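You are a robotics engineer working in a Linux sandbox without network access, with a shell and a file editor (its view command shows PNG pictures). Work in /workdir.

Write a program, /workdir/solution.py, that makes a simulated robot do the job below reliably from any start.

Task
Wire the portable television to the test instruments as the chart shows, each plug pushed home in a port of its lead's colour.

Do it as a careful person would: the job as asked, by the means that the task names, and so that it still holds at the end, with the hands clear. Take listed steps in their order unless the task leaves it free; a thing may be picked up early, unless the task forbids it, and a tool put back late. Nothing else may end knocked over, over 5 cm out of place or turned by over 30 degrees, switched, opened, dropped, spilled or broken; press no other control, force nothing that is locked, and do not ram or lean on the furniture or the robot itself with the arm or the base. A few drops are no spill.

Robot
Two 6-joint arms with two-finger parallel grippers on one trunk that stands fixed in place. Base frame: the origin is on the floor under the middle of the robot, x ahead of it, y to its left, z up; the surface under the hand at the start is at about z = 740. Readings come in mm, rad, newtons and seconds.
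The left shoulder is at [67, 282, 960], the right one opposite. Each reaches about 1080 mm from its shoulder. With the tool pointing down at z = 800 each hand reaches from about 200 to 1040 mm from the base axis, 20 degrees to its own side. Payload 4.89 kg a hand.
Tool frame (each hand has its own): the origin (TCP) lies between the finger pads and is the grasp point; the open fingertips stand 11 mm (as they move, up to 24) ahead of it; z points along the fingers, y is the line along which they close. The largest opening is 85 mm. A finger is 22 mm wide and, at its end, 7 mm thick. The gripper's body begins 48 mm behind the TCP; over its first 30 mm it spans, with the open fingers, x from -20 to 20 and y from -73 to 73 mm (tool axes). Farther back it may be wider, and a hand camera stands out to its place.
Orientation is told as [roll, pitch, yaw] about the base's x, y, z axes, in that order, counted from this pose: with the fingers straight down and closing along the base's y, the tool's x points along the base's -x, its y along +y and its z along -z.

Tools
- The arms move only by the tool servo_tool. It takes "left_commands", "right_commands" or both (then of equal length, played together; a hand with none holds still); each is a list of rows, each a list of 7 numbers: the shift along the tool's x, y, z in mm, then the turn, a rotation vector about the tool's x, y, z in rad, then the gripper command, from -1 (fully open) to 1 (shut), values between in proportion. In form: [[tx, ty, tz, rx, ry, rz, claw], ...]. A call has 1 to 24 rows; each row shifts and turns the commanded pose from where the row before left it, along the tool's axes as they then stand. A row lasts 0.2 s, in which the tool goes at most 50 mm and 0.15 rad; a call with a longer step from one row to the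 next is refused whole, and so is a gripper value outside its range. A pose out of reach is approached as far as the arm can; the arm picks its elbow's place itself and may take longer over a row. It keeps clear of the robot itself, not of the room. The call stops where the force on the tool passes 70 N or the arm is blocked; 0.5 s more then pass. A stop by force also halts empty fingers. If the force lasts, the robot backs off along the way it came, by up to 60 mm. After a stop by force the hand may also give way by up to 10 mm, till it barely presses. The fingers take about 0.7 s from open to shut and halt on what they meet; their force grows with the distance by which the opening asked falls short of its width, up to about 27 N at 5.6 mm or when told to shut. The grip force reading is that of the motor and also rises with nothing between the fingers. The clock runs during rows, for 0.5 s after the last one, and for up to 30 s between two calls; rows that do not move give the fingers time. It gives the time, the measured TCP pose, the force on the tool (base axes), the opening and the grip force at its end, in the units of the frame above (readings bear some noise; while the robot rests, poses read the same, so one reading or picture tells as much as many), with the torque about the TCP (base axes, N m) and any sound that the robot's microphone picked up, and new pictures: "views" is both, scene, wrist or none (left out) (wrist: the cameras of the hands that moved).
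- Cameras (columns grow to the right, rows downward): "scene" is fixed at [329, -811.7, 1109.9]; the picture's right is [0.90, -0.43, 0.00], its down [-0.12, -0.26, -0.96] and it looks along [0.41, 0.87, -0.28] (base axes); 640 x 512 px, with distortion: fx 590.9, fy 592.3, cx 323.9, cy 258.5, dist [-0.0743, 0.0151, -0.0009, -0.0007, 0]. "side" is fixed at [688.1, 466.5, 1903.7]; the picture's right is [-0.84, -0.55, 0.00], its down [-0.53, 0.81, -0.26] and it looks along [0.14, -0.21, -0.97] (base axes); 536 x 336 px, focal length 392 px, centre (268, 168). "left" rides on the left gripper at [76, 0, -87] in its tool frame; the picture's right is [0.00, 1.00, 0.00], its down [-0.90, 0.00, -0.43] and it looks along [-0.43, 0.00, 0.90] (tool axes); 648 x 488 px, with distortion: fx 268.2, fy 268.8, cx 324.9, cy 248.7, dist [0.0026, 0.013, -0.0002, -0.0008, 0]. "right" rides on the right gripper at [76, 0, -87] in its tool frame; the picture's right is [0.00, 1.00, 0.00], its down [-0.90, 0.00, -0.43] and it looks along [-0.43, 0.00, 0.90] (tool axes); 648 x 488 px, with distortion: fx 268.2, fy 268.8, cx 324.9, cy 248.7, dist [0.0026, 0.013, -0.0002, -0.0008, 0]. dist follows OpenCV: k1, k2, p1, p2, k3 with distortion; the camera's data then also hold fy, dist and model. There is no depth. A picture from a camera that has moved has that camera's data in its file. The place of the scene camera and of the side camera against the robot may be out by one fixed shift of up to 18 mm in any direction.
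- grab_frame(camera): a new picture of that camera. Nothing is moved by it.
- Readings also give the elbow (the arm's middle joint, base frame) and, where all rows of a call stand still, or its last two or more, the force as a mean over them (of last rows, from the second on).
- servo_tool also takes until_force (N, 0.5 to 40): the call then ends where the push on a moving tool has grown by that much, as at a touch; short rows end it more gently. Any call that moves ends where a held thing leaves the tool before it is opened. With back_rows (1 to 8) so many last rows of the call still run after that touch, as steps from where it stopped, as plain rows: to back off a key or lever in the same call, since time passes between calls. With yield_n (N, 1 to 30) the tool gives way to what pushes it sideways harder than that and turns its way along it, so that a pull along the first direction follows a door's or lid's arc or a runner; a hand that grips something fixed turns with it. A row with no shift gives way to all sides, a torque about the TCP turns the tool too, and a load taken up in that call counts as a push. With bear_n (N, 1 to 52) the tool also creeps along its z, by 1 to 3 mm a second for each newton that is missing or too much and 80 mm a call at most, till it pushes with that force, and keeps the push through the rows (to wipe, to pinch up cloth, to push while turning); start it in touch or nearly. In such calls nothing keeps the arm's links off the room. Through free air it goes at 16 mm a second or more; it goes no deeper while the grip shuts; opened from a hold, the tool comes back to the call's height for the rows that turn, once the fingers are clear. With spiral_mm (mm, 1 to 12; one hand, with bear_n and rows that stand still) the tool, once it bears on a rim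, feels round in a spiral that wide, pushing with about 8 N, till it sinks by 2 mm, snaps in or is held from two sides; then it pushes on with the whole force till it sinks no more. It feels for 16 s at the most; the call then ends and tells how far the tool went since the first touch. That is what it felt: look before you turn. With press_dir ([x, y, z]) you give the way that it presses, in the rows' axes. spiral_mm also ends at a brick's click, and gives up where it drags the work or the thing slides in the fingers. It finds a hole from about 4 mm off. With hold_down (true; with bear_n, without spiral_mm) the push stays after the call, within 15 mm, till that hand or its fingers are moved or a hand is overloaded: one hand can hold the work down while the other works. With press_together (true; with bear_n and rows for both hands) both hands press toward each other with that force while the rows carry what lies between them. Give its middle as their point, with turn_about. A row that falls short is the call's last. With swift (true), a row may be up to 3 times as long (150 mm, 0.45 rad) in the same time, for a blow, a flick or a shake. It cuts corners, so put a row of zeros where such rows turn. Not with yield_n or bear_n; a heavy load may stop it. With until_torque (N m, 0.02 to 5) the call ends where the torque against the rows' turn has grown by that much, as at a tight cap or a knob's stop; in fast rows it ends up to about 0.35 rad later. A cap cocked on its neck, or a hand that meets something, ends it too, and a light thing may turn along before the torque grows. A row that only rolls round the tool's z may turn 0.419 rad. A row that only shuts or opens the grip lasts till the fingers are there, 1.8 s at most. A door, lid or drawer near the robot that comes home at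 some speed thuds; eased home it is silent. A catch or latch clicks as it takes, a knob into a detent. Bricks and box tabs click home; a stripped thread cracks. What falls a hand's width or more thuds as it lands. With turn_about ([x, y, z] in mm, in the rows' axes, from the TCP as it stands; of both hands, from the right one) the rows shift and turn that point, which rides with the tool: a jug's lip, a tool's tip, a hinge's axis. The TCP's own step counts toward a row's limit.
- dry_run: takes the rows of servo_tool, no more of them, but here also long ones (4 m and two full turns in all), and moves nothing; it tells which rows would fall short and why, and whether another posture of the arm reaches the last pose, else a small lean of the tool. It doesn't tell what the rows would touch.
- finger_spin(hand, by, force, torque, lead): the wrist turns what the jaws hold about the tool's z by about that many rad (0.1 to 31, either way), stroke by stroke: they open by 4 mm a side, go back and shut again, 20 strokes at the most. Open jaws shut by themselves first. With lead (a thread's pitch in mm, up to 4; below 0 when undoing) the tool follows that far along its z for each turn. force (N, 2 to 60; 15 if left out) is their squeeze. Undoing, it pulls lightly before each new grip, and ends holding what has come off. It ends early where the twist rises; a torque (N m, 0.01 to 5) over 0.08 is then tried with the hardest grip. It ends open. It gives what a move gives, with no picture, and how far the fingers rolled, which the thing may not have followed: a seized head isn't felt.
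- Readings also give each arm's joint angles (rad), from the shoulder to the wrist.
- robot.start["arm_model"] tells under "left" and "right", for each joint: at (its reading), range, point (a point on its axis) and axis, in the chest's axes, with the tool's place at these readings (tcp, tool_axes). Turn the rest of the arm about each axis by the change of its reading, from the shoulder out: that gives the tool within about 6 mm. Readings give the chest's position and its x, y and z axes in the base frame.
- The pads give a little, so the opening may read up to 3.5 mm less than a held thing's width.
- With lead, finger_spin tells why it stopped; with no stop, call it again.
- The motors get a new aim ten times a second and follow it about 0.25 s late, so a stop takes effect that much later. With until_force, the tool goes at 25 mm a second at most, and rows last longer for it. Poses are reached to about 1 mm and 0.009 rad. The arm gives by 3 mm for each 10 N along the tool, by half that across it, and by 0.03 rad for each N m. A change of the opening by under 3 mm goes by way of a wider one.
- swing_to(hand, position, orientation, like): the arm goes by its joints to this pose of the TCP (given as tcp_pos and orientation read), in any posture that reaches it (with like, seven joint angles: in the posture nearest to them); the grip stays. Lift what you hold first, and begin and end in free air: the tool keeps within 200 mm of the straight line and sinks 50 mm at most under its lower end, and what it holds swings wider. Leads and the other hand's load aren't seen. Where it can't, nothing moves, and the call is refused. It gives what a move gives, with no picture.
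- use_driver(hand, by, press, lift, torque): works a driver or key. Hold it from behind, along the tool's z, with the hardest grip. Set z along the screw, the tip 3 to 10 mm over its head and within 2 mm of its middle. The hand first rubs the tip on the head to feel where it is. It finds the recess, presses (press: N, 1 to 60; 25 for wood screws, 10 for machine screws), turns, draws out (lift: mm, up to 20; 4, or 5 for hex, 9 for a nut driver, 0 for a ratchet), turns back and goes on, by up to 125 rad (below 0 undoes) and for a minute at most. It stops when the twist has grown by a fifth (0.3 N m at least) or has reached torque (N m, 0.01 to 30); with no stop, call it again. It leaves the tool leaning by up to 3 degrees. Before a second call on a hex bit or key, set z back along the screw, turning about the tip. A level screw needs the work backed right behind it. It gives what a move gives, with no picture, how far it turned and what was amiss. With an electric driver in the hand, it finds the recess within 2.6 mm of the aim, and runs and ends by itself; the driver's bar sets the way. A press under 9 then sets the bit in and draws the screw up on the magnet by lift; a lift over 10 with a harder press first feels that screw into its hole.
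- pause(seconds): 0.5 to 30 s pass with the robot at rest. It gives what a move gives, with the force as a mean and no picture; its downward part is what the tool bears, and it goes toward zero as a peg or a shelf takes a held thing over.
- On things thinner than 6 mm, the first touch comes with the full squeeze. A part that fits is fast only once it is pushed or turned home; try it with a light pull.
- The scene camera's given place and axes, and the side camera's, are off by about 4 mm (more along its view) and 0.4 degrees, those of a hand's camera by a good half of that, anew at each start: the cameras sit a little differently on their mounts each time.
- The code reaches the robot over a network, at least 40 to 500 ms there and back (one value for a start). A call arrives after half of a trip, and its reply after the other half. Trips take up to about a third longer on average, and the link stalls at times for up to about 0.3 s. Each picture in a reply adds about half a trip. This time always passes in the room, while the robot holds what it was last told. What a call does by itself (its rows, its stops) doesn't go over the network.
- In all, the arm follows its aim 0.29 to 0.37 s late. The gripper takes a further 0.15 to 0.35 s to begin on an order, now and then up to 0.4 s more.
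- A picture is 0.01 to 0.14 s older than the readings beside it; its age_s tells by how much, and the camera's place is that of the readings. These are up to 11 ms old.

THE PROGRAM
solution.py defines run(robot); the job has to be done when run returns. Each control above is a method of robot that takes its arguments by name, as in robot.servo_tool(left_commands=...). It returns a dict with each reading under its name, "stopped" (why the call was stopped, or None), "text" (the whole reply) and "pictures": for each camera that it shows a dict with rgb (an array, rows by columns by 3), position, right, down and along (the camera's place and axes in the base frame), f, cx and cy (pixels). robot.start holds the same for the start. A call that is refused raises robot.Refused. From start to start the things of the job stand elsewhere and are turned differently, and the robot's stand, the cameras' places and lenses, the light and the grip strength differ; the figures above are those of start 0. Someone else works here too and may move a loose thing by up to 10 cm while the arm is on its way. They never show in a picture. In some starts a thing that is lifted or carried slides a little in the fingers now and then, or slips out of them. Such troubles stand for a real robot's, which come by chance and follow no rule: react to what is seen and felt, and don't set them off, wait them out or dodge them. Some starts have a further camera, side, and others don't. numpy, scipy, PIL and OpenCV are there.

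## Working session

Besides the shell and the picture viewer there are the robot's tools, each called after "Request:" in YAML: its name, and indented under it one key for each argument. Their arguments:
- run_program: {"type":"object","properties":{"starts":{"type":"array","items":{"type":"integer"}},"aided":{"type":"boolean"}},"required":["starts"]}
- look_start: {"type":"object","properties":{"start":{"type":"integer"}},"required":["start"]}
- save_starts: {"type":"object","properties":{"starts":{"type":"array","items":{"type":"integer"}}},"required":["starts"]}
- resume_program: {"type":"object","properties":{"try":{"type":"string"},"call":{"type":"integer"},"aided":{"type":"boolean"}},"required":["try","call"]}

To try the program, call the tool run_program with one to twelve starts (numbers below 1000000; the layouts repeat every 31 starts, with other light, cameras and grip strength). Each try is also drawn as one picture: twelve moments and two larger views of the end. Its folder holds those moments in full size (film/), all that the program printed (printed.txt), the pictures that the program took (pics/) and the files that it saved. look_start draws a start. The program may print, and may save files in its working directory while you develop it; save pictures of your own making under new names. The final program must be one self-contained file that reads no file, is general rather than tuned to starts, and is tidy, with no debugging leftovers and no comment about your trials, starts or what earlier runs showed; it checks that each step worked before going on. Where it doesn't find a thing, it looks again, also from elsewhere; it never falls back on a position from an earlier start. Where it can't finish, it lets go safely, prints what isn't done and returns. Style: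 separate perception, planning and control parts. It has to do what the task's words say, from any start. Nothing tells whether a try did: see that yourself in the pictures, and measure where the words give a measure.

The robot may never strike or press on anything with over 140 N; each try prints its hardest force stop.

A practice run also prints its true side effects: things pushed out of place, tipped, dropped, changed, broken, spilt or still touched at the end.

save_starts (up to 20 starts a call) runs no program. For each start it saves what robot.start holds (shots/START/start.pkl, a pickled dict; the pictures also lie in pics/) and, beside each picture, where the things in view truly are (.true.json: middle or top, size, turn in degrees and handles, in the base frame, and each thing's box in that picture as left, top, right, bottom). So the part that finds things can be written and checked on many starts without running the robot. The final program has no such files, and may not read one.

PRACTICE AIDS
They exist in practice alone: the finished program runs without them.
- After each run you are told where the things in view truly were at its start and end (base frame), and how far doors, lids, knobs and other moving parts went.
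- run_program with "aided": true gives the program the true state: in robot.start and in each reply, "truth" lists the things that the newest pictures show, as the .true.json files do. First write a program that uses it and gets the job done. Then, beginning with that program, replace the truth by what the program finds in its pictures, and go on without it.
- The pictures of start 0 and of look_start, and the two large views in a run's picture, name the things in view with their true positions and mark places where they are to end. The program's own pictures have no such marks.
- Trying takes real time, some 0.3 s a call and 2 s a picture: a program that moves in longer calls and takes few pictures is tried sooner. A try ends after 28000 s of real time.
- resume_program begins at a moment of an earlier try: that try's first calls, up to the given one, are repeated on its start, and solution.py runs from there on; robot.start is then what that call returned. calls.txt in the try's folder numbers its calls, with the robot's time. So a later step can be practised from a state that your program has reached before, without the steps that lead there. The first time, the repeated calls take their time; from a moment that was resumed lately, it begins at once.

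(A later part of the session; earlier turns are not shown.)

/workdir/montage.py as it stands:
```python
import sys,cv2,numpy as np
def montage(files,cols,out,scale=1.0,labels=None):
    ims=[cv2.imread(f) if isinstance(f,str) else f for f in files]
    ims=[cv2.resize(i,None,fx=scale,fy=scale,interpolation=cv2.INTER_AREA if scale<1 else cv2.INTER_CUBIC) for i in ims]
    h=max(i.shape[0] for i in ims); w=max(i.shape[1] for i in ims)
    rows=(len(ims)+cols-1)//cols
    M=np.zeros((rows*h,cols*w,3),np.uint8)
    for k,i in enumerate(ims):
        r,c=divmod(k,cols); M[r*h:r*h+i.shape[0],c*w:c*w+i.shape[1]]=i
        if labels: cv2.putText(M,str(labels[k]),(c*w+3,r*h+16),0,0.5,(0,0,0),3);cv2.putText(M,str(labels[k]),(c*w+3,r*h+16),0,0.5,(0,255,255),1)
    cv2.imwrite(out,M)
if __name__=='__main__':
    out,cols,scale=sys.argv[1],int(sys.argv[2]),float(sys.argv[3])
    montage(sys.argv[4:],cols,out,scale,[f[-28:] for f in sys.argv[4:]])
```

View /workdir/v/a.png

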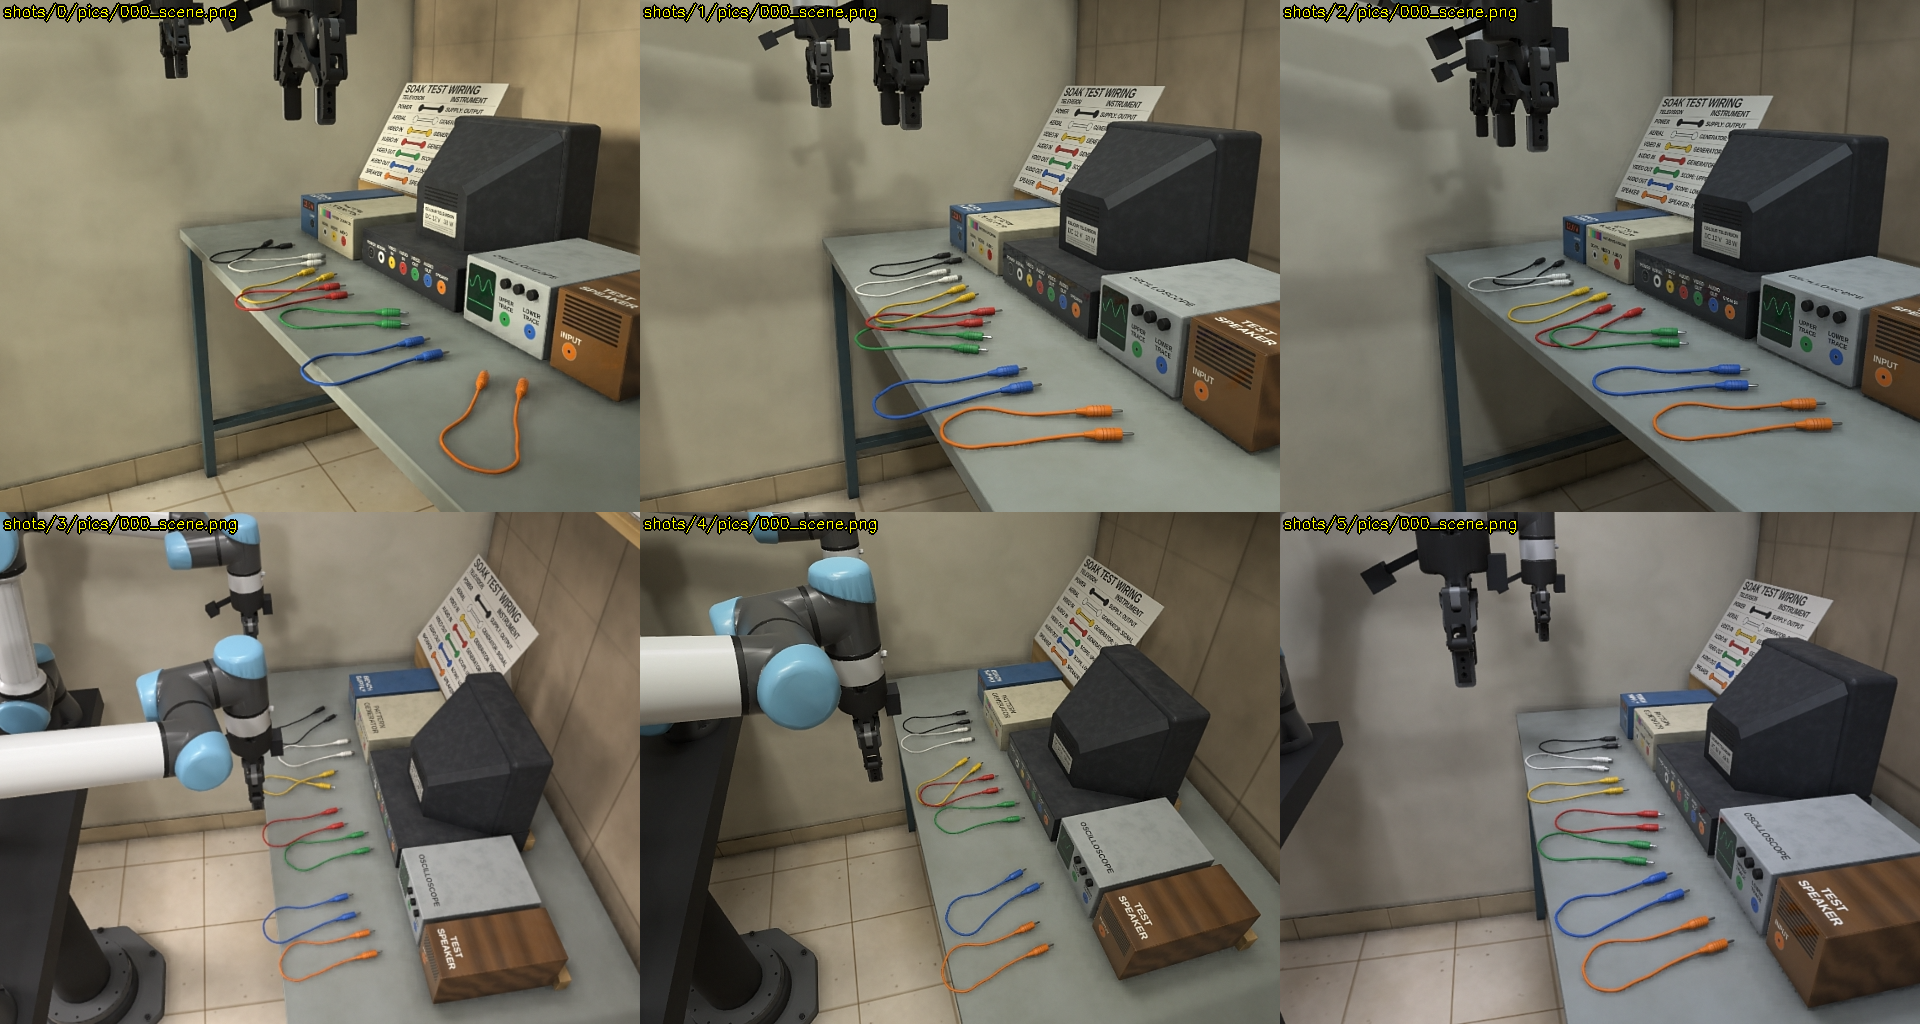

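View /workdir/v/b.png

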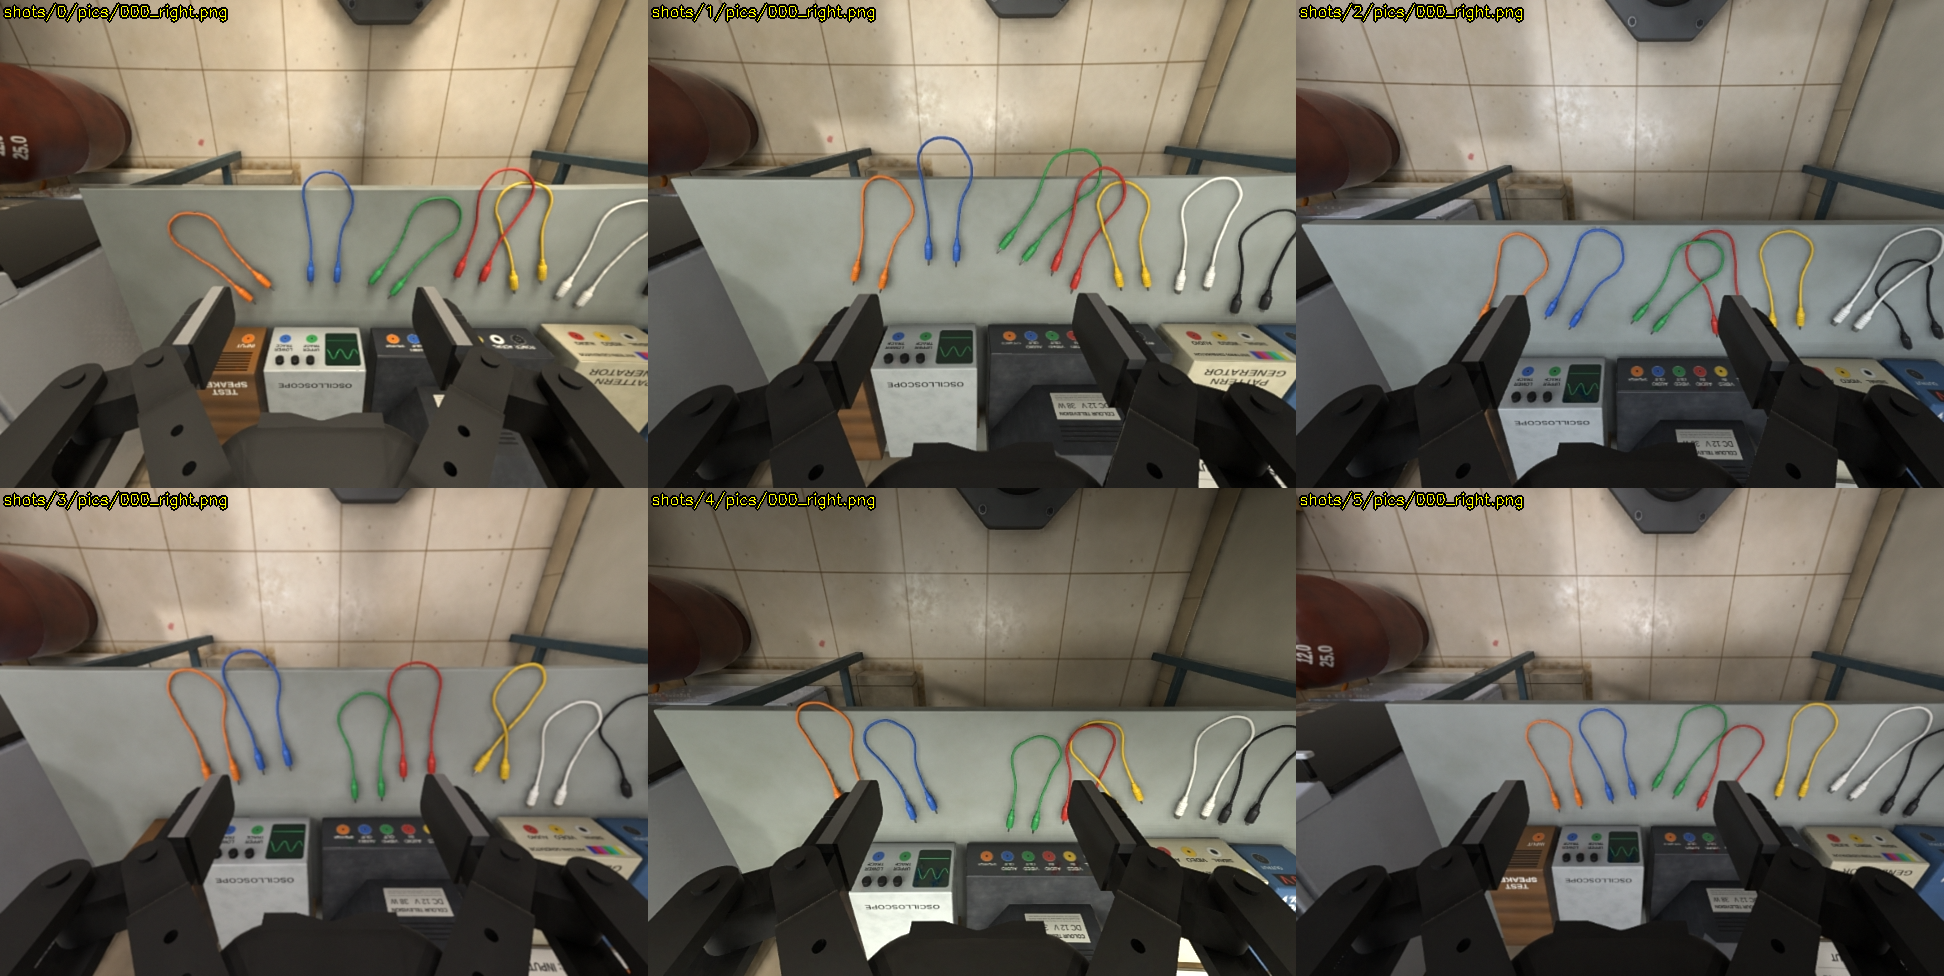

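```bash
cd /workdir; python3 montage.py v/a.png 3 1 shots/{6,7,8,9,10,11}/pics/000_left.png; python3 - <<'E'
import cv2,pickle,json,numpy as np
a=cv2.imread('shots/0/pics/000_side.png')[20:260,0:240]
b=cv2.imread('shots/2/pics/000_scene.png')[80:400,270:640]
from montage import montage
montage([cv2.resize(a,None,fx=4,fy=4,interpolation=cv2.INTER_CUBIC),cv2.resize(b,None,fx=3,fy=3,interpolation=cv2.INTER_CUBIC)],2,'v/b.png',0.85)
for s in range(16):
    st=pickle.load(open(f'shots/{s}/start.pkl','rb'))
    T={}
    for c in st['pictures']:
        for t in json.load(open(f'shots/{s}/pics/000_{c}.true.json'))['things']:
            T[(t['name'],tuple(t['centre']))]=t
    print(s,st['left_tcp_pos'],st['right_tcp_pos'],st['chest position'],st['chest axes'][0],st['pictures']['left']['f'],st['pictures']['left']['rgb'].shape,st['pictures']['scene']['position'])
    print('   ',[(k[0][:3],*[int(x) for x in k[1]],int(t['yaw']),t['tilt']) for k,t in T.items() if 'plug' in k[0]], set(k[0] for k in T if 'plug' not in k[0] and 'lead' not in k[0]))
E
```

```text
0 [551.9, 312.0, 1121.0] [591.3, -194.8, 1067.9] [0.2, -0.0, 960.0] [1.0, -0.0004, 0.0] 268.2 (488, 648, 3) [ 329.  -811.7 1109.9]
    [('bla', 762, 424, 747, 128, 94), ('bla', 793, 384, 746, 92, 90), ('whi', 817, 280, 746, -104, 90), ('whi', 797, 236, 746, -103, 90), ('yel', 763, 190, 746, -72, 90), ('yel', 783, 147, 746, -70, 90), ('red', 766, 88, 747, -96, 89), ('red', 758, 42, 746, -100, 90), ('gre', 797, -67, 746, -121, 90), ('gre', 773, -108, 746, -121, 90)] set()
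1 [576.7, 242.5, 1078.0] [606.0, -181.7, 1066.7] [-0.1, -0.1, 960.2] [1.0, -0.0004, 0.0] 268.2 (488, 648, 3) [ 420.4 -860.5 1112.5]
    [('bla', 836, 346, 746, -80, 90), ('bla', 845, 299, 746, -80, 90), ('whi', 788, 231, 746, -82, 90), ('whi', 794, 183, 746, -82, 90), ('yel', 789, 124, 746, -68, 90), ('yel', 789, 76, 746, -68, 90), ('red', 793, -3, 746, -98, 90), ('red', 756, -42, 746, -102, 90), ('gre', 737, -92, 746, -123, 90), ('gre', 714, -132, 746, -124, 90)] set()
2 [651.8, 260.5, 1035.6] [541.1, -145.7, 1045.4] [-0.0, -0.2, 959.9] [1.0, -0.0004, 0.0] 268.2 (488, 648, 3) [ 281.  -803.3 1090.8]
    [('bla', 814, 424, 746, -54, 90), ('bla', 841, 383, 746, -57, 90), ('whi', 794, 285, 747, -105, 89), ('whi', 781, 243, 746, -108, 90), ('yel', 791, 177, 746, -75, 90), ('yel', 803, 130, 746, -75, 90), ('red', 776, 68, 746, -72, 90), ('red', 810, 27, 746, -75, 90), ('gre', 805, -80, 746, -122, 90), ('gre', 781, -118, 746, -124, 90)] set()
3 [620.6, 312.3, 1053.2] [601.5, -148.9, 1050.0] [0.1, 0.2, 960.1] [1.0, -0.0004, 0.0] 268.2 (488, 648, 3) [ 626.7 -901.3 1841.1]
    [('bla', 799, 422, 746, -59, 90), ('bla', 824, 381, 746, -59, 90), ('whi', 841, 274, 746, -85, 90), ('whi', 842, 226, 746, -86, 90), ('yel', 788, 161, 746, 104, 90), ('yel', 772, 114, 748, 66, 94), ('red', 776, 33, 746, -81, 90), ('red', 783, -14, 746, -82, 90), ('gre', 825, -48, 746, -83, 90), ('gre', 829, -96, 746, -84, 90)] set()
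4 [542.5, 263.6, 1073.9] [542.0, -143.1, 1049.1] [0.3, 0.2, 959.9] [1.0, -0.0004, 0.0] 268.2 (488, 648, 3) [ 553.9 -723.3 1515.9]
    [('bla', 815, 369, 746, -90, 90), ('bla', 815, 321, 746, -90, 90), ('whi', 799, 285, 746, -91, 90), ('whi', 798, 237, 746, -91, 90), ('yel', 767, 153, 746, -59, 90), ('yel', 797, 123, 747, -53, 88), ('red', 817, 77, 746, -89, 90), ('red', 813, 28, 746, -91, 90), ('gre', 837, -26, 746, -95, 90), ('gre', 832, -73, 746, -95, 90)] set()
5 [670.8, 390.9, 1025.5] [534.4, -169.5, 1099.9] [-0.1, -0.0, 960.0] [1.0, -0.0004, 0.0] 268.2 (488, 648, 3) [ 560.2 -781.1 1258.7]
    [('bla', 836, 421, 746, -96, 90), ('bla', 831, 374, 746, -96, 90), ('whi', 793, 301, 746, -113, 90), ('whi', 775, 256, 746, -113, 90), ('yel', 792, 195, 746, -91, 90), ('yel', 791, 147, 746, -91, 90), ('red', 834, 41, 746, -106, 90), ('red', 821, -5, 746, -106, 90), ('gre', 791, -56, 746, -113, 90), ('gre', 772, -100, 746, -113, 90)] set()
6 [556.8, 296.8, 1082.1] [536.9, -160.5, 1084.7] [0.1, 0.1, 960.0] [1.0, -0.0004, 0.0] 268.2 (488, 648, 3) [ 391.5 -827.6 1126.7]
    [('bla', 795, 380, 746, -69, 90), ('bla', 812, 335, 746, -69, 90), ('whi', 803, 264, 746, -71, 90), ('whi', 818, 219, 746, -71, 90), ('yel', 764, 163, 747, -86, 88), ('yel', 719, 89, 746, -105, 90), ('red', 835, -8, 746, -116, 90), ('red', 805, -38, 746, -118, 90), ('gre', 739, -79, 746, -79, 90), ('gre', 744, -129, 747, -81, 89)] set()
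7 [674.4, 433.2, 1066.3] [646.1, -212.2, 1064.4] [0.1, 0.0, 959.9] [1.0, -0.0004, 0.0] 268.2 (488, 648, 3) [ 866.7 -919.2 1800.8]
    [('bla', 825, 474, 746, -68, 90), ('bla', 843, 430, 746, -68, 90), ('whi', 802, 335, 746, -73, 90), ('whi', 838, 290, 746, -78, 90), ('yel', 832, 249, 747, -102, 88), ('yel', 822, 202, 746, -103, 90), ('red', 803, 76, 746, -83, 90), ('red', 809, 28, 746, -83, 90), ('gre', 767, -48, 746, -91, 90), ('gre', 766, -95, 746, -91, 90)] set()
8 [695.1, 293.1, 1025.1] [603.9, -204.3, 1097.3] [-0.0, -0.0, 960.0] [1.0, -0.0004, 0.0] 268.2 (488, 648, 3) [ 244.2 -633.1 1456.9]
    [('bla', 822, 437, 746, -92, 90), ('bla', 820, 389, 746, -92, 90), ('whi', 828, 266, 746, -96, 90), ('whi', 823, 218, 746, -96, 90), ('yel', 788, 125, 746, -52, 90), ('yel', 817, 87, 746, -52, 90), ('red', 752, 26, 746, -81, 90), ('red', 759, -21, 746, -81, 90), ('gre', 841, -43, 746, -104, 90), ('gre', 830, -90, 746, -104, 90)] set()
9 [518.8, 212.2, 1099.8] [544.3, -133.9, 1067.6] [-0.2, 0.1, 960.1] [1.0, -0.0004, 0.0] 268.2 (488, 648, 3) [ 185.6 -694.6 1174.4]
    [('bla', 841, 401, 746, -87, 90), ('bla', 843, 353, 746, -87, 90), ('whi', 779, 278, 746, -90, 90), ('whi', 774, 229, 746, -91, 90), ('yel', 822, 183, 746, -90, 90), ('yel', 822, 141, 746, -89, 90), ('red', 771, 38, 746, -88, 90), ('red', 763, -23, 749, -93, 84), ('gre', 825, -62, 746, -113, 90), ('gre', 807, -106, 746, -114, 90)] set()
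10 [531.5, 346.7, 1051.9] [674.5, -229.0, 1021.9] [0.0, -0.2, 960.1] [1.0, -0.0004, 0.0] 268.2 (488, 648, 3) [ 932.7 -643.4 1605.3]
    [('bla', 826, 415, 746, -117, 90), ('bla', 804, 372, 746, -117, 90), ('whi', 833, 317, 746, -104, 90), ('whi', 822, 270, 746, -104, 90), ('yel', 757, 230, 746, -76, 90), ('yel', 762, 181, 746, -76, 90), ('red', 771, 78, 746, -109, 90), ('red', 755, 31, 746, -110, 90), ('gre', 773, -32, 746, -102, 90), ('gre', 763, -79, 746, -102, 90)] set()
11 [645.5, 397.7, 1080.7] [544.5, -132.8, 1038.5] [-0.1, -0.2, 960.1] [1.0, -0.0004, 0.0] 268.2 (488, 648, 3) [ 667.7 -647.3 1616.9]
    [('bla', 791, 420, 746, -83, 90), ('bla', 784, 376, 746, -85, 90), ('whi', 830, 331, 746, -96, 90), ('whi', 824, 283, 746, -97, 90), ('yel', 815, 188, 746, -96, 90), ('yel', 810, 141, 746, -96, 90), ('red', 810, 42, 746, -71, 90), ('red', 826, -3, 746, -71, 90), ('gre', 811, -52, 746, -85, 89), ('gre', 812, -100, 746, -90, 90)] set()
12 [649.0, 297.9, 1091.1] [492.0, -268.1, 1060.5] [-0.1, -0.2, 960.0] [1.0, 0.0, 0.0] 268.2 (488, 648, 3) [ 316.  -825.2 1100.3]
    [('bla', 819, 380, 746, -97, 90), ('bla', 814, 333, 746, -97, 90), ('whi', 805, 219, 746, -76, 90), ('whi', 816, 173, 746, -75, 90), ('yel', 802, 59, 746, -130, 90), ('yel', 752, 57, 746, -125, 90), ('red', 784, -40, 746, -109, 90), ('red', 768, -85, 746, -109, 90), ('gre', 807, -131, 746, -104, 90), ('gre', 796, -178, 746, -104, 90)] set()
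13 [659.6, 350.5, 1106.7] [609.8, -228.1, 1048.8] [-0.0, 0.1, 959.8] [1.0, -0.0004, 0.0] 268.2 (488, 648, 3) [ 362.  -801.2 1220.2]
    [('bla', 816, 341, 746, -67, 90), ('bla', 835, 296, 746, -67, 90), ('whi', 811, 199, 746, -89, 90), ('whi', 798, 152, 746, -89, 90), ('yel', 830, 117, 746, -79, 90), ('yel', 841, 71, 746, -86, 90), ('red', 766, 10, 746, -97, 90), ('red', 760, -37, 746, -97, 90), ('gre', 832, -90, 746, -93, 90), ('gre', 830, -137, 746, -93, 90)] set()
14 [533.1, 270.9, 1063.0] [682.5, -257.9, 1041.8] [0.1, 0.1, 960.1] [1.0, -0.0004, 0.0] 268.2 (488, 648, 3) [ 336.9 -804.6 1204.2]
    [('bla', 782, 379, 746, -101, 90), ('bla', 773, 332, 746, -101, 90), ('whi', 792, 281, 746, -104, 90), ('whi', 781, 234, 746, -104, 90), ('yel', 798, 184, 746, -61, 90), ('yel', 821, 141, 746, -61, 90), ('red', 785, 38, 746, -81, 90), ('red', 806, -3, 746, -85, 90), ('gre', 803, -74, 746, -113, 90), ('gre', 784, -118, 746, -114, 90)] set()
15 [623.0, 296.0, 1028.1] [540.0, -149.7, 1100.0] [-0.1, 0.1, 960.1] [1.0, -0.0004, 0.0] 268.2 (488, 648, 3) [ 508.2    5.6 1904.1]
    [('bla', 780, 386, 746, -56, 90), ('bla', 828, 345, 746, -56, 90), ('whi', 840, 274, 747, -96, 89), ('whi', 817, 228, 746, -102, 90), ('yel', 787, 156, 746, -78, 90), ('yel', 797, 109, 746, -78, 90), ('red', 819, 18, 746, -95, 90), ('red', 814, -30, 746, -95, 90), ('gre', 783, -85, 746, -58, 90), ('gre', 809, -126, 746, -58, 90)] set()
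```

View /workdir/v/a.png

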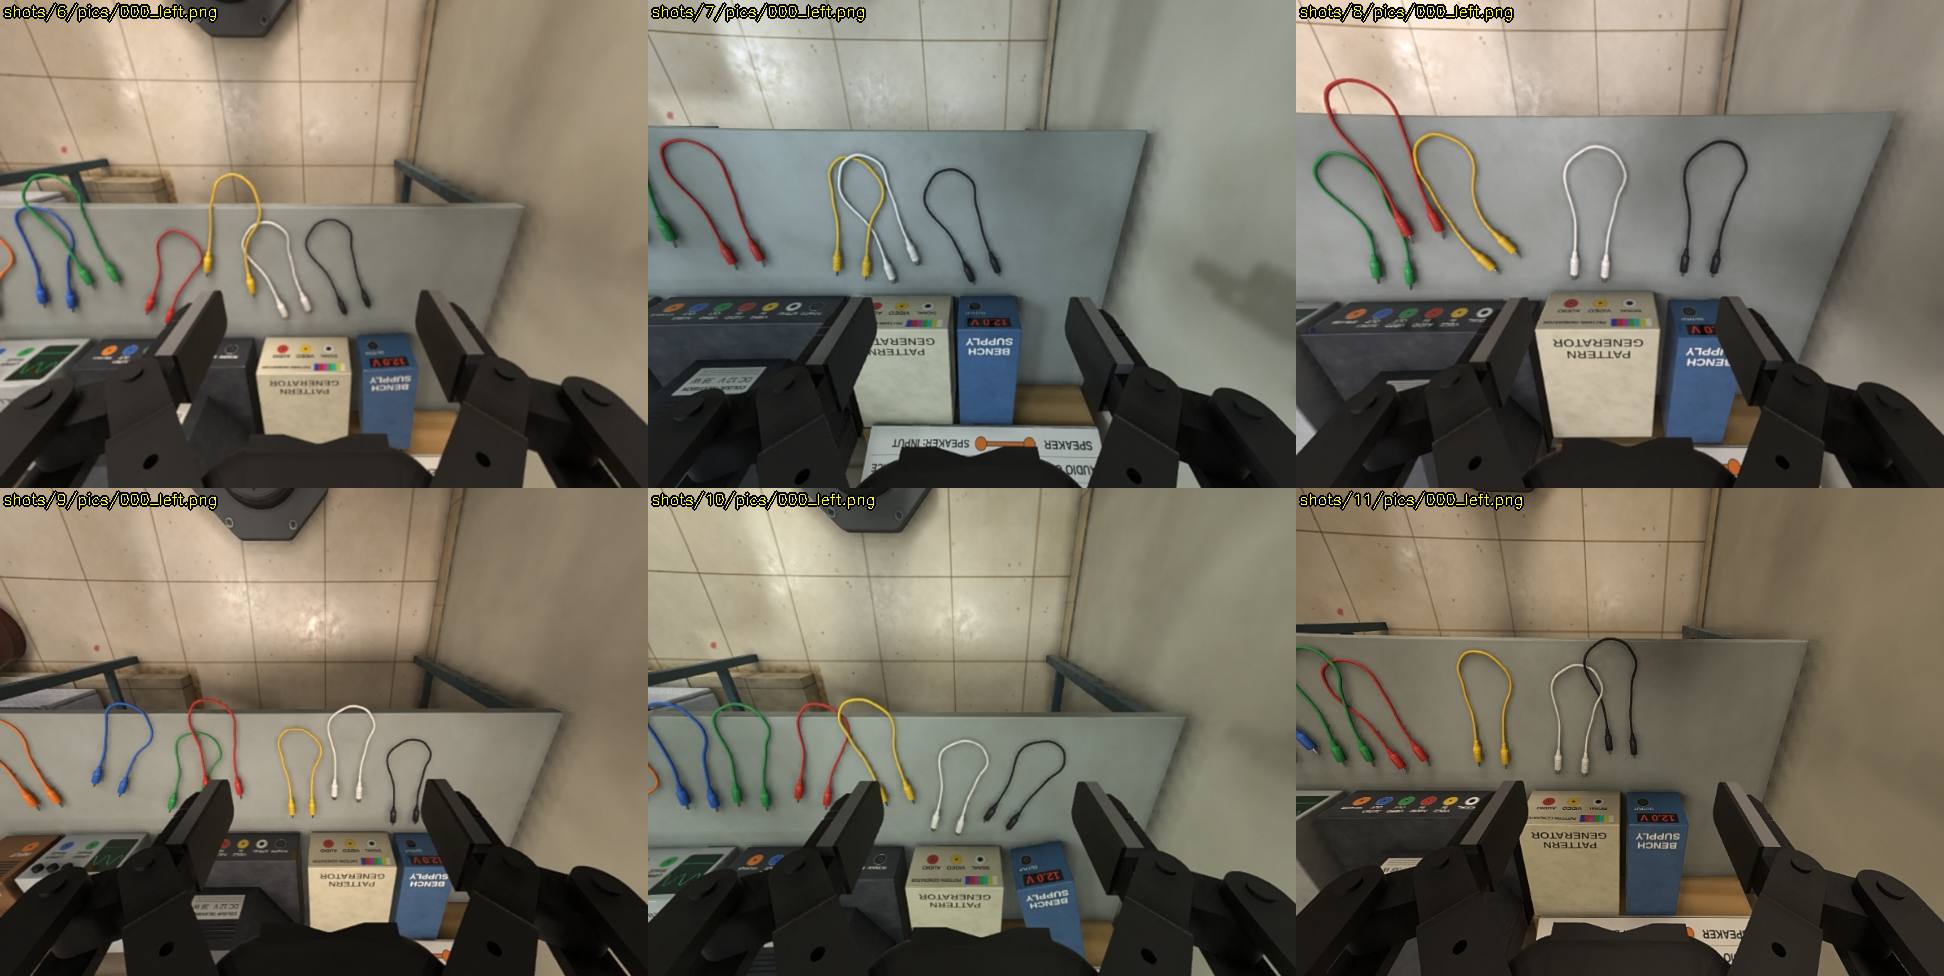

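View /workdir/v/b.png

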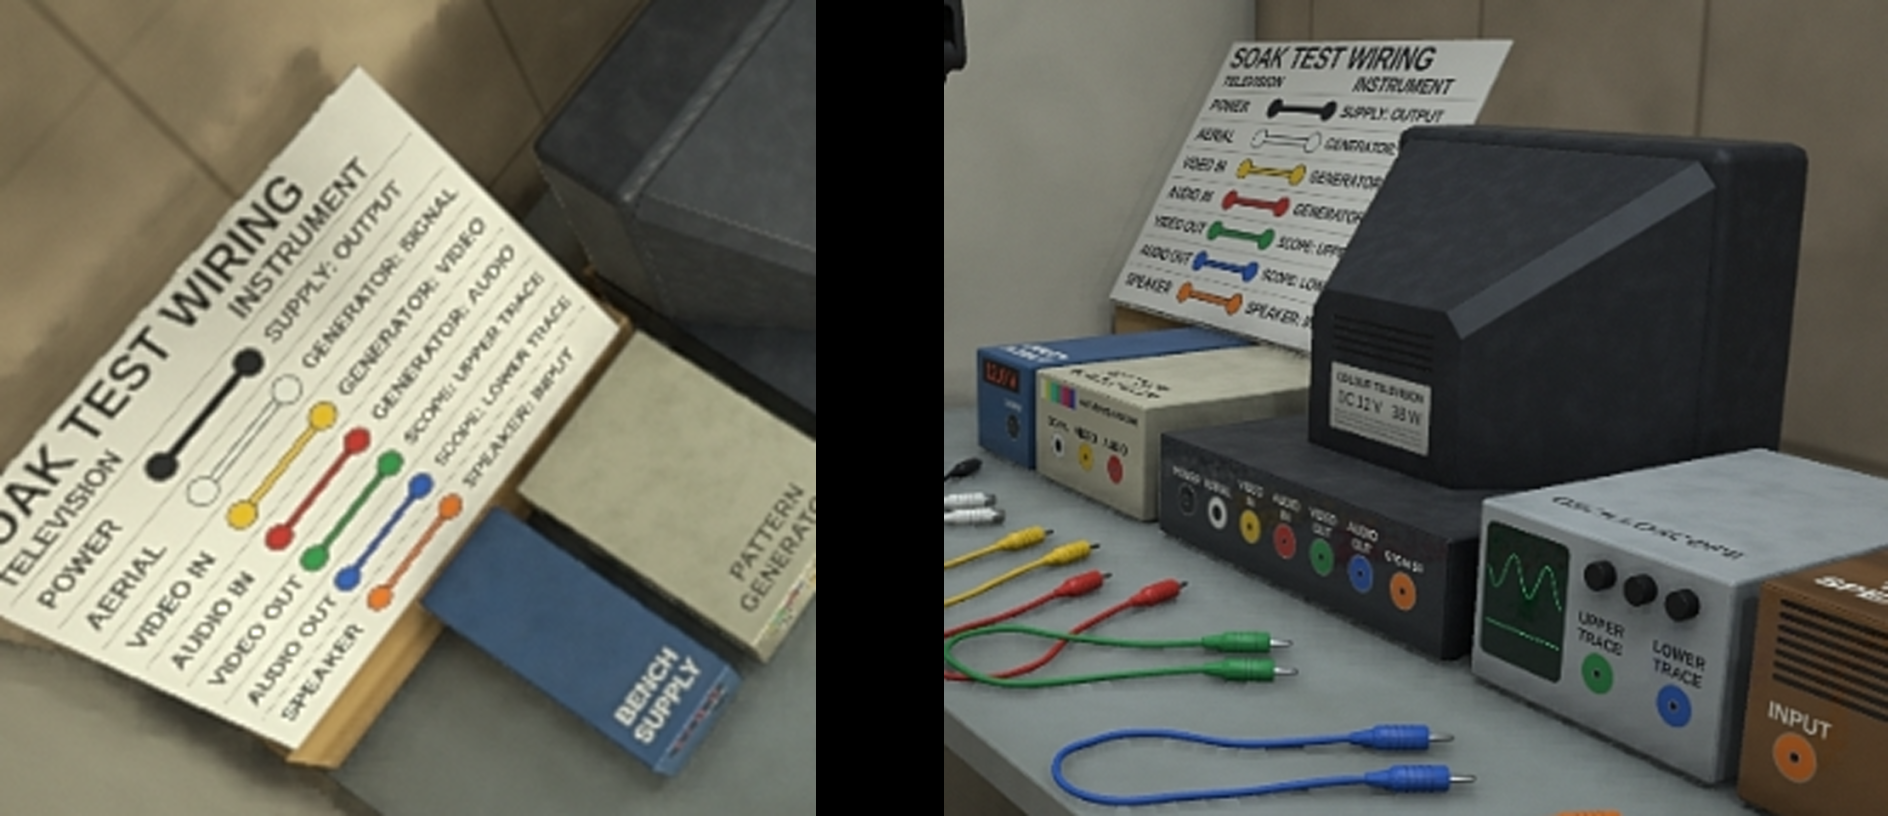

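```bash
cd /workdir; cat > base.py <<'E'
import numpy as np, pickle, time
from scipy.spatial.transform import Rotation as Rot
R0=np.diag([-1.,1.,-1.])
def rot(rpy): return Rot.from_euler('xyz',rpy).as_matrix()@R0
def tool(pitch_deg,yaw_deg=0): return rot([0,-np.radians(pitch_deg),np.radians(yaw_deg)])
class Bot:
    def __init__(s,robot):
        s.r=robot; s.last=robot.start; s.claw={'left':-1,'right':-1}; s.log=[]
    def pose(s,h): return np.array(s.last[h+'_tcp_pos'],float), rot(s.last[h+'_orientation'])
    def rows(s,h,p,R,claw=None,step=40,rstep=0.13):
        p0,R0_=s.pose(h)
        if claw is not None: s.claw[h]=claw
        rv=Rot.from_matrix(R0_.T@R).as_rotvec()
        n=max(1,int(np.ceil(max(np.linalg.norm(p-p0)/step,np.linalg.norm(rv)/rstep))))
        out=[];Rc=R0_
        for i in range(n):
            out.append([*(Rc.T@(p-p0)/n),*(rv/n),s.claw[h]]); Rc=Rc@Rot.from_rotvec(rv/n).as_matrix()
        return [[float(x) for x in r] for r in out]
    def call(s,h,rows,**kw):
        kw.setdefault('views','none')
        t=time.time()
        s.last=s.r.servo_tool(**{h+'_commands':rows},**kw)
        L=s.last
        print(h,'t',L['time_s'],'pos',L[h+'_tcp_pos'],L[h+'_orientation'],'F',L[h+'_ft_force'],'open',L[h+'_opening'],L[h+'_grip_force'],'stop',L['stopped'],'real %.1f'%(time.time()-t))
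        extra=[l for l in L['text'].split('\n') if not l.startswith(('left_','right_','time_s','chest'))]
        if extra: print('   ',extra)
        s.log.append({k:v for k,v in L.items()})
        return s.last
    def move(s,h,p,R,claw=None,step=40,**kw):
        rows=s.rows(h,np.array(p,float),R,claw,step)
        while len(rows)>24:
            s.call(h,rows[:24]); rows=rows[24:]
        return s.call(h,rows,**kw)
    def save(s): pickle.dump(s.log,open('log.pkl','wb'))
def claw_for(mm): return 1-2*mm/85.
E
cat base.py > solution.py; cat >> solution.py <<'E'
def run(robot):
    b=Bot(robot)
    b.move('right',[760,-250,880],tool(20),views='wrist')
    print(b.last['text']); print(b.last.keys())
    b.move('right',[800,-50,830],tool(25),views='both')
    b.move('right',[820,0,800],tool(25),views='both',claw=claw_for(13))
    b.move('right',[820,-250,800],tool(25),views='both')
    b.move('right',[773,-108,800],tool(25),views='both',claw=claw_for(30))
    b.move('right',[600,-300,1000],tool(0))
    b.move('left',[760,250,880],tool(20),views='wrist')
    b.move('left',[820,330,800],tool(25),views='wrist')
    b.move('left',[820,100,800],tool(25),views='wrist')
    b.move('left',[800,260,800],tool(0),views='wrist')
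    b.move('left',[780,400,800],tool(0),views='wrist')
    b.save()
E
```

```text
(no output)
```

Request:
run_program:
  starts: [0]
  aided: true

```text
start 0: the program ran to its end; ended at 22 s after 11 calls; force stops 0; side effects: none; picture: runs/002_start0/film.png
truly, at the start (base frame, mm): black test lead middle [676.0, 376.0, 745.0]; black plug middle [762.0, 424.0, 747.0], turned 128.0 degrees; black plug middle [793.0, 384.0, 746.0], turned 92.0 degrees; white test lead middle [698.0, 287.0, 743.0]; white plug middle [817.0, 280.0, 746.0], turned -104.0 degrees; white plug middle [797.0, 236.0, 746.0], turned -103.0 degrees; yellow test lead middle [665.0, 129.0, 743.0]; yellow plug middle [763.0, 190.0, 746.0], turned -72.0 degrees; yellow plug middle [783.0, 147.0, 746.0], turned -70.0 degrees; red test lead middle [649.0, 83.0, 744.0]; red plug middle [766.0, 88.0, 747.0], turned -96.0 degrees; red plug middle [758.0, 42.0, 746.0], turned -100.0 degrees; green test lead middle [687.0, -29.0, 743.0]; green plug middle [797.0, -67.0, 746.0], turned -121.0 degrees; green plug middle [773.0, -108.0, 746.0], turned -121.0 degrees; blue test lead middle [653.0, -193.0, 743.0]
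truly, at the end (base frame, mm): black test lead middle [676.0, 376.0, 745.0]; black plug middle [762.0, 424.0, 747.0], turned 128.0 degrees; black plug middle [793.0, 384.0, 746.0], turned 92.0 degrees; white test lead middle [698.0, 287.0, 743.0]; white plug middle [817.0, 280.0, 746.0], turned -104.0 degrees; white plug middle [797.0, 236.0, 746.0], turned -103.0 degrees; yellow test lead middle [665.0, 129.0, 743.0]; yellow plug middle [763.0, 190.0, 746.0], turned -72.0 degrees; yellow plug middle [783.0, 147.0, 746.0], turned -70.0 degrees; red test lead middle [649.0, 83.0, 744.0]; red plug middle [766.0, 88.0, 747.0], turned -96.0 degrees; red plug middle [758.0, 42.0, 746.0], turned -100.0 degrees; green test lead middle [687.0, -29.0, 743.0]; green plug middle [797.0, -67.0, 746.0], turned -121.0 degrees; green plug middle [773.0, -108.0, 746.0], turned -121.0 degrees; blue test lead middle [653.0, -193.0, 743.0]
4]
right_elbow: [286.5, -399.7, 1319.7]
right joints allow a turn about the tool's z of: [2.967, -2.967]
chest position: [0.2, -0.0, 960.0]
chest axes: [[1.0, 0.0, 0.0], [0.0, 1.0, 0.0], [0.0, 0.0, 1.0]]
dict_keys(['stopped', 'text', 'time_s', 'left_tcp_pos', 'left_orientation', 'left_ft_force', 'left_wrist_torque', 'left_opening', 'left_grip_force', 'left_joint angles', 'left_elbow', 'right_tcp_pos', 'right_orientation', 'right_ft_force', 'right_wrist_torque', 'right_opening', 'right_grip_force', 'right_joint angles', 'right_elbow', "right joints allow a turn about the tool's z of", 'chest position', 'chest axes', 'truth', 'pictures'])
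right t 4.2 pos [800.4, -49.7, 830.3] [-0.002, -0.436, -0.004] F [-0.7, -0.5, 0.4] open 85.2 0.1 stop None real 3.2
    ["right joints allow a turn about the tool's z of: [2.618, -3.316]"]
right t 6.1 pos [820.3, -1.0, 799.8] [-0.002, -0.436, 0.003] F [-0.3, 0.1, 0.6] open 13.0 0.0 stop None real 2.7
    ["right joints allow a turn about the tool's z of: [2.618, -3.316]"]
right t 8.3 pos [820.8, -250.4, 800.7] [0.002, -0.438, 0.004] F [0.7, 0.6, 0.1] open 13.0 0.0 stop None real 3.1
    ["right joints allow a turn about the tool's z of: [2.967, -2.967]"]
right t 10.0 pos [773.0, -106.5, 798.7] [-0.002, -0.438, 0.003] F [-1.5, 0.5, 0.4] open 29.8 0.0 stop None real 3.5
    ["right joints allow a turn about the tool's z of: [2.793, -3.316]"]
right t 12.6 pos [599.7, -301.5, 999.6] [0.006, -0.002, 0.0] F [-1.1, -0.5, 0.4] open 29.8 0.1 stop None real 2.0
    ["right joints allow a turn about the tool's z of: [2.967, -2.967]"]
left t 15.1 pos [758.9, 249.7, 879.4] [0.004, -0.346, 0.0] F [-0.1, -0.1, 0.7] open 85.3 0.1 stop None real 2.6
    ["left joints allow a turn about the tool's z of: [2.967, -2.967]"]
left t 16.7 pos [821.3, 330.4, 800.4] [-0.003, -0.438, 0.002] F [-0.3, -0.2, -0.4] open 85.3 0.1 stop None real 2.9
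    ["left joints allow a turn about the tool's z of: [2.967, -2.967]"]
left t 18.7 pos [819.6, 99.3, 800.4] [0.0, -0.438, 0.002] F [-1.0, -0.2, 0.5] open 85.3 0.0 stop None real 2.9
    ["left joints allow a turn about the tool's z of: [3.142, -2.793]"]
left t 20.5 pos [799.9, 258.9, 800.4] [-0.002, 0.0, -0.007] F [1.4, 0.0, 0.5] open 85.3 0.1 stop None real 2.4
    ["left joints allow a turn about the tool's z of: [2.967, -2.967]"]
left t 22.3 pos [780.5, 401.0, 800.4] [0.0, 0.0, 0.002] F [0.0, 1.2, -0.1] open 85.3 0.0 stop None real 2.9
    ["left joints allow a turn about the tool's z of: [2.793, -3.142]"]
```

```bash
cd /workdir; ls -R runs/002_start0; cat runs/002_start0/calls.txt; python3 montage.py v/a.png 3 1 $(ls runs/002_start0/pics/*right.png | tail -5)  $(ls runs/002_start0/pics/*scene.png | tail -1); python3 montage.py v/b.png 3 1 $(ls runs/002_start0/pics/*left.png | tail -5)
```

```text
runs/002_start0:
calls.txt
film
film.png
log.pkl
pics
printed.txt
solution.py

runs/002_start0/film:
00_0s.png
01_4s.png
02_4s.png
03_6s.png
04_8s.png
05_8s.png
06_10s.png
07_10s.png
08_15s.png
09_21s.png
10_21s.png
11_22s.png

runs/002_start0/pics:
000_left.json
000_left.png
000_right.json
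000_right.png
000_scene.json
000_scene.png
000_side.json
000_side.png
001_right.json
001_right.png
002_right.json
002_right.png
002_scene.json
002_scene.png
003_right.json
003_right.png
003_scene.json
003_scene.png
004_right.json
004_right.png
004_scene.json
004_scene.png
005_right.json
005_right.png
005_scene.json
005_scene.png
007_left.json
007_left.png
009_left.json
009_left.png
010_left.json
010_left.png
011_left.json
011_left.png
013_left.json
013_left.png
1 2.1 s servo_tool
2 4.2 s servo_tool
3 6.1 s servo_tool
4 8.3 s servo_tool
5 10.0 s servo_tool
6 12.6 s servo_tool
7 15.1 s servo_tool
8 16.7 s servo_tool
9 18.7 s servo_tool
10 20.5 s servo_tool
11 22.3 s servo_tool
```

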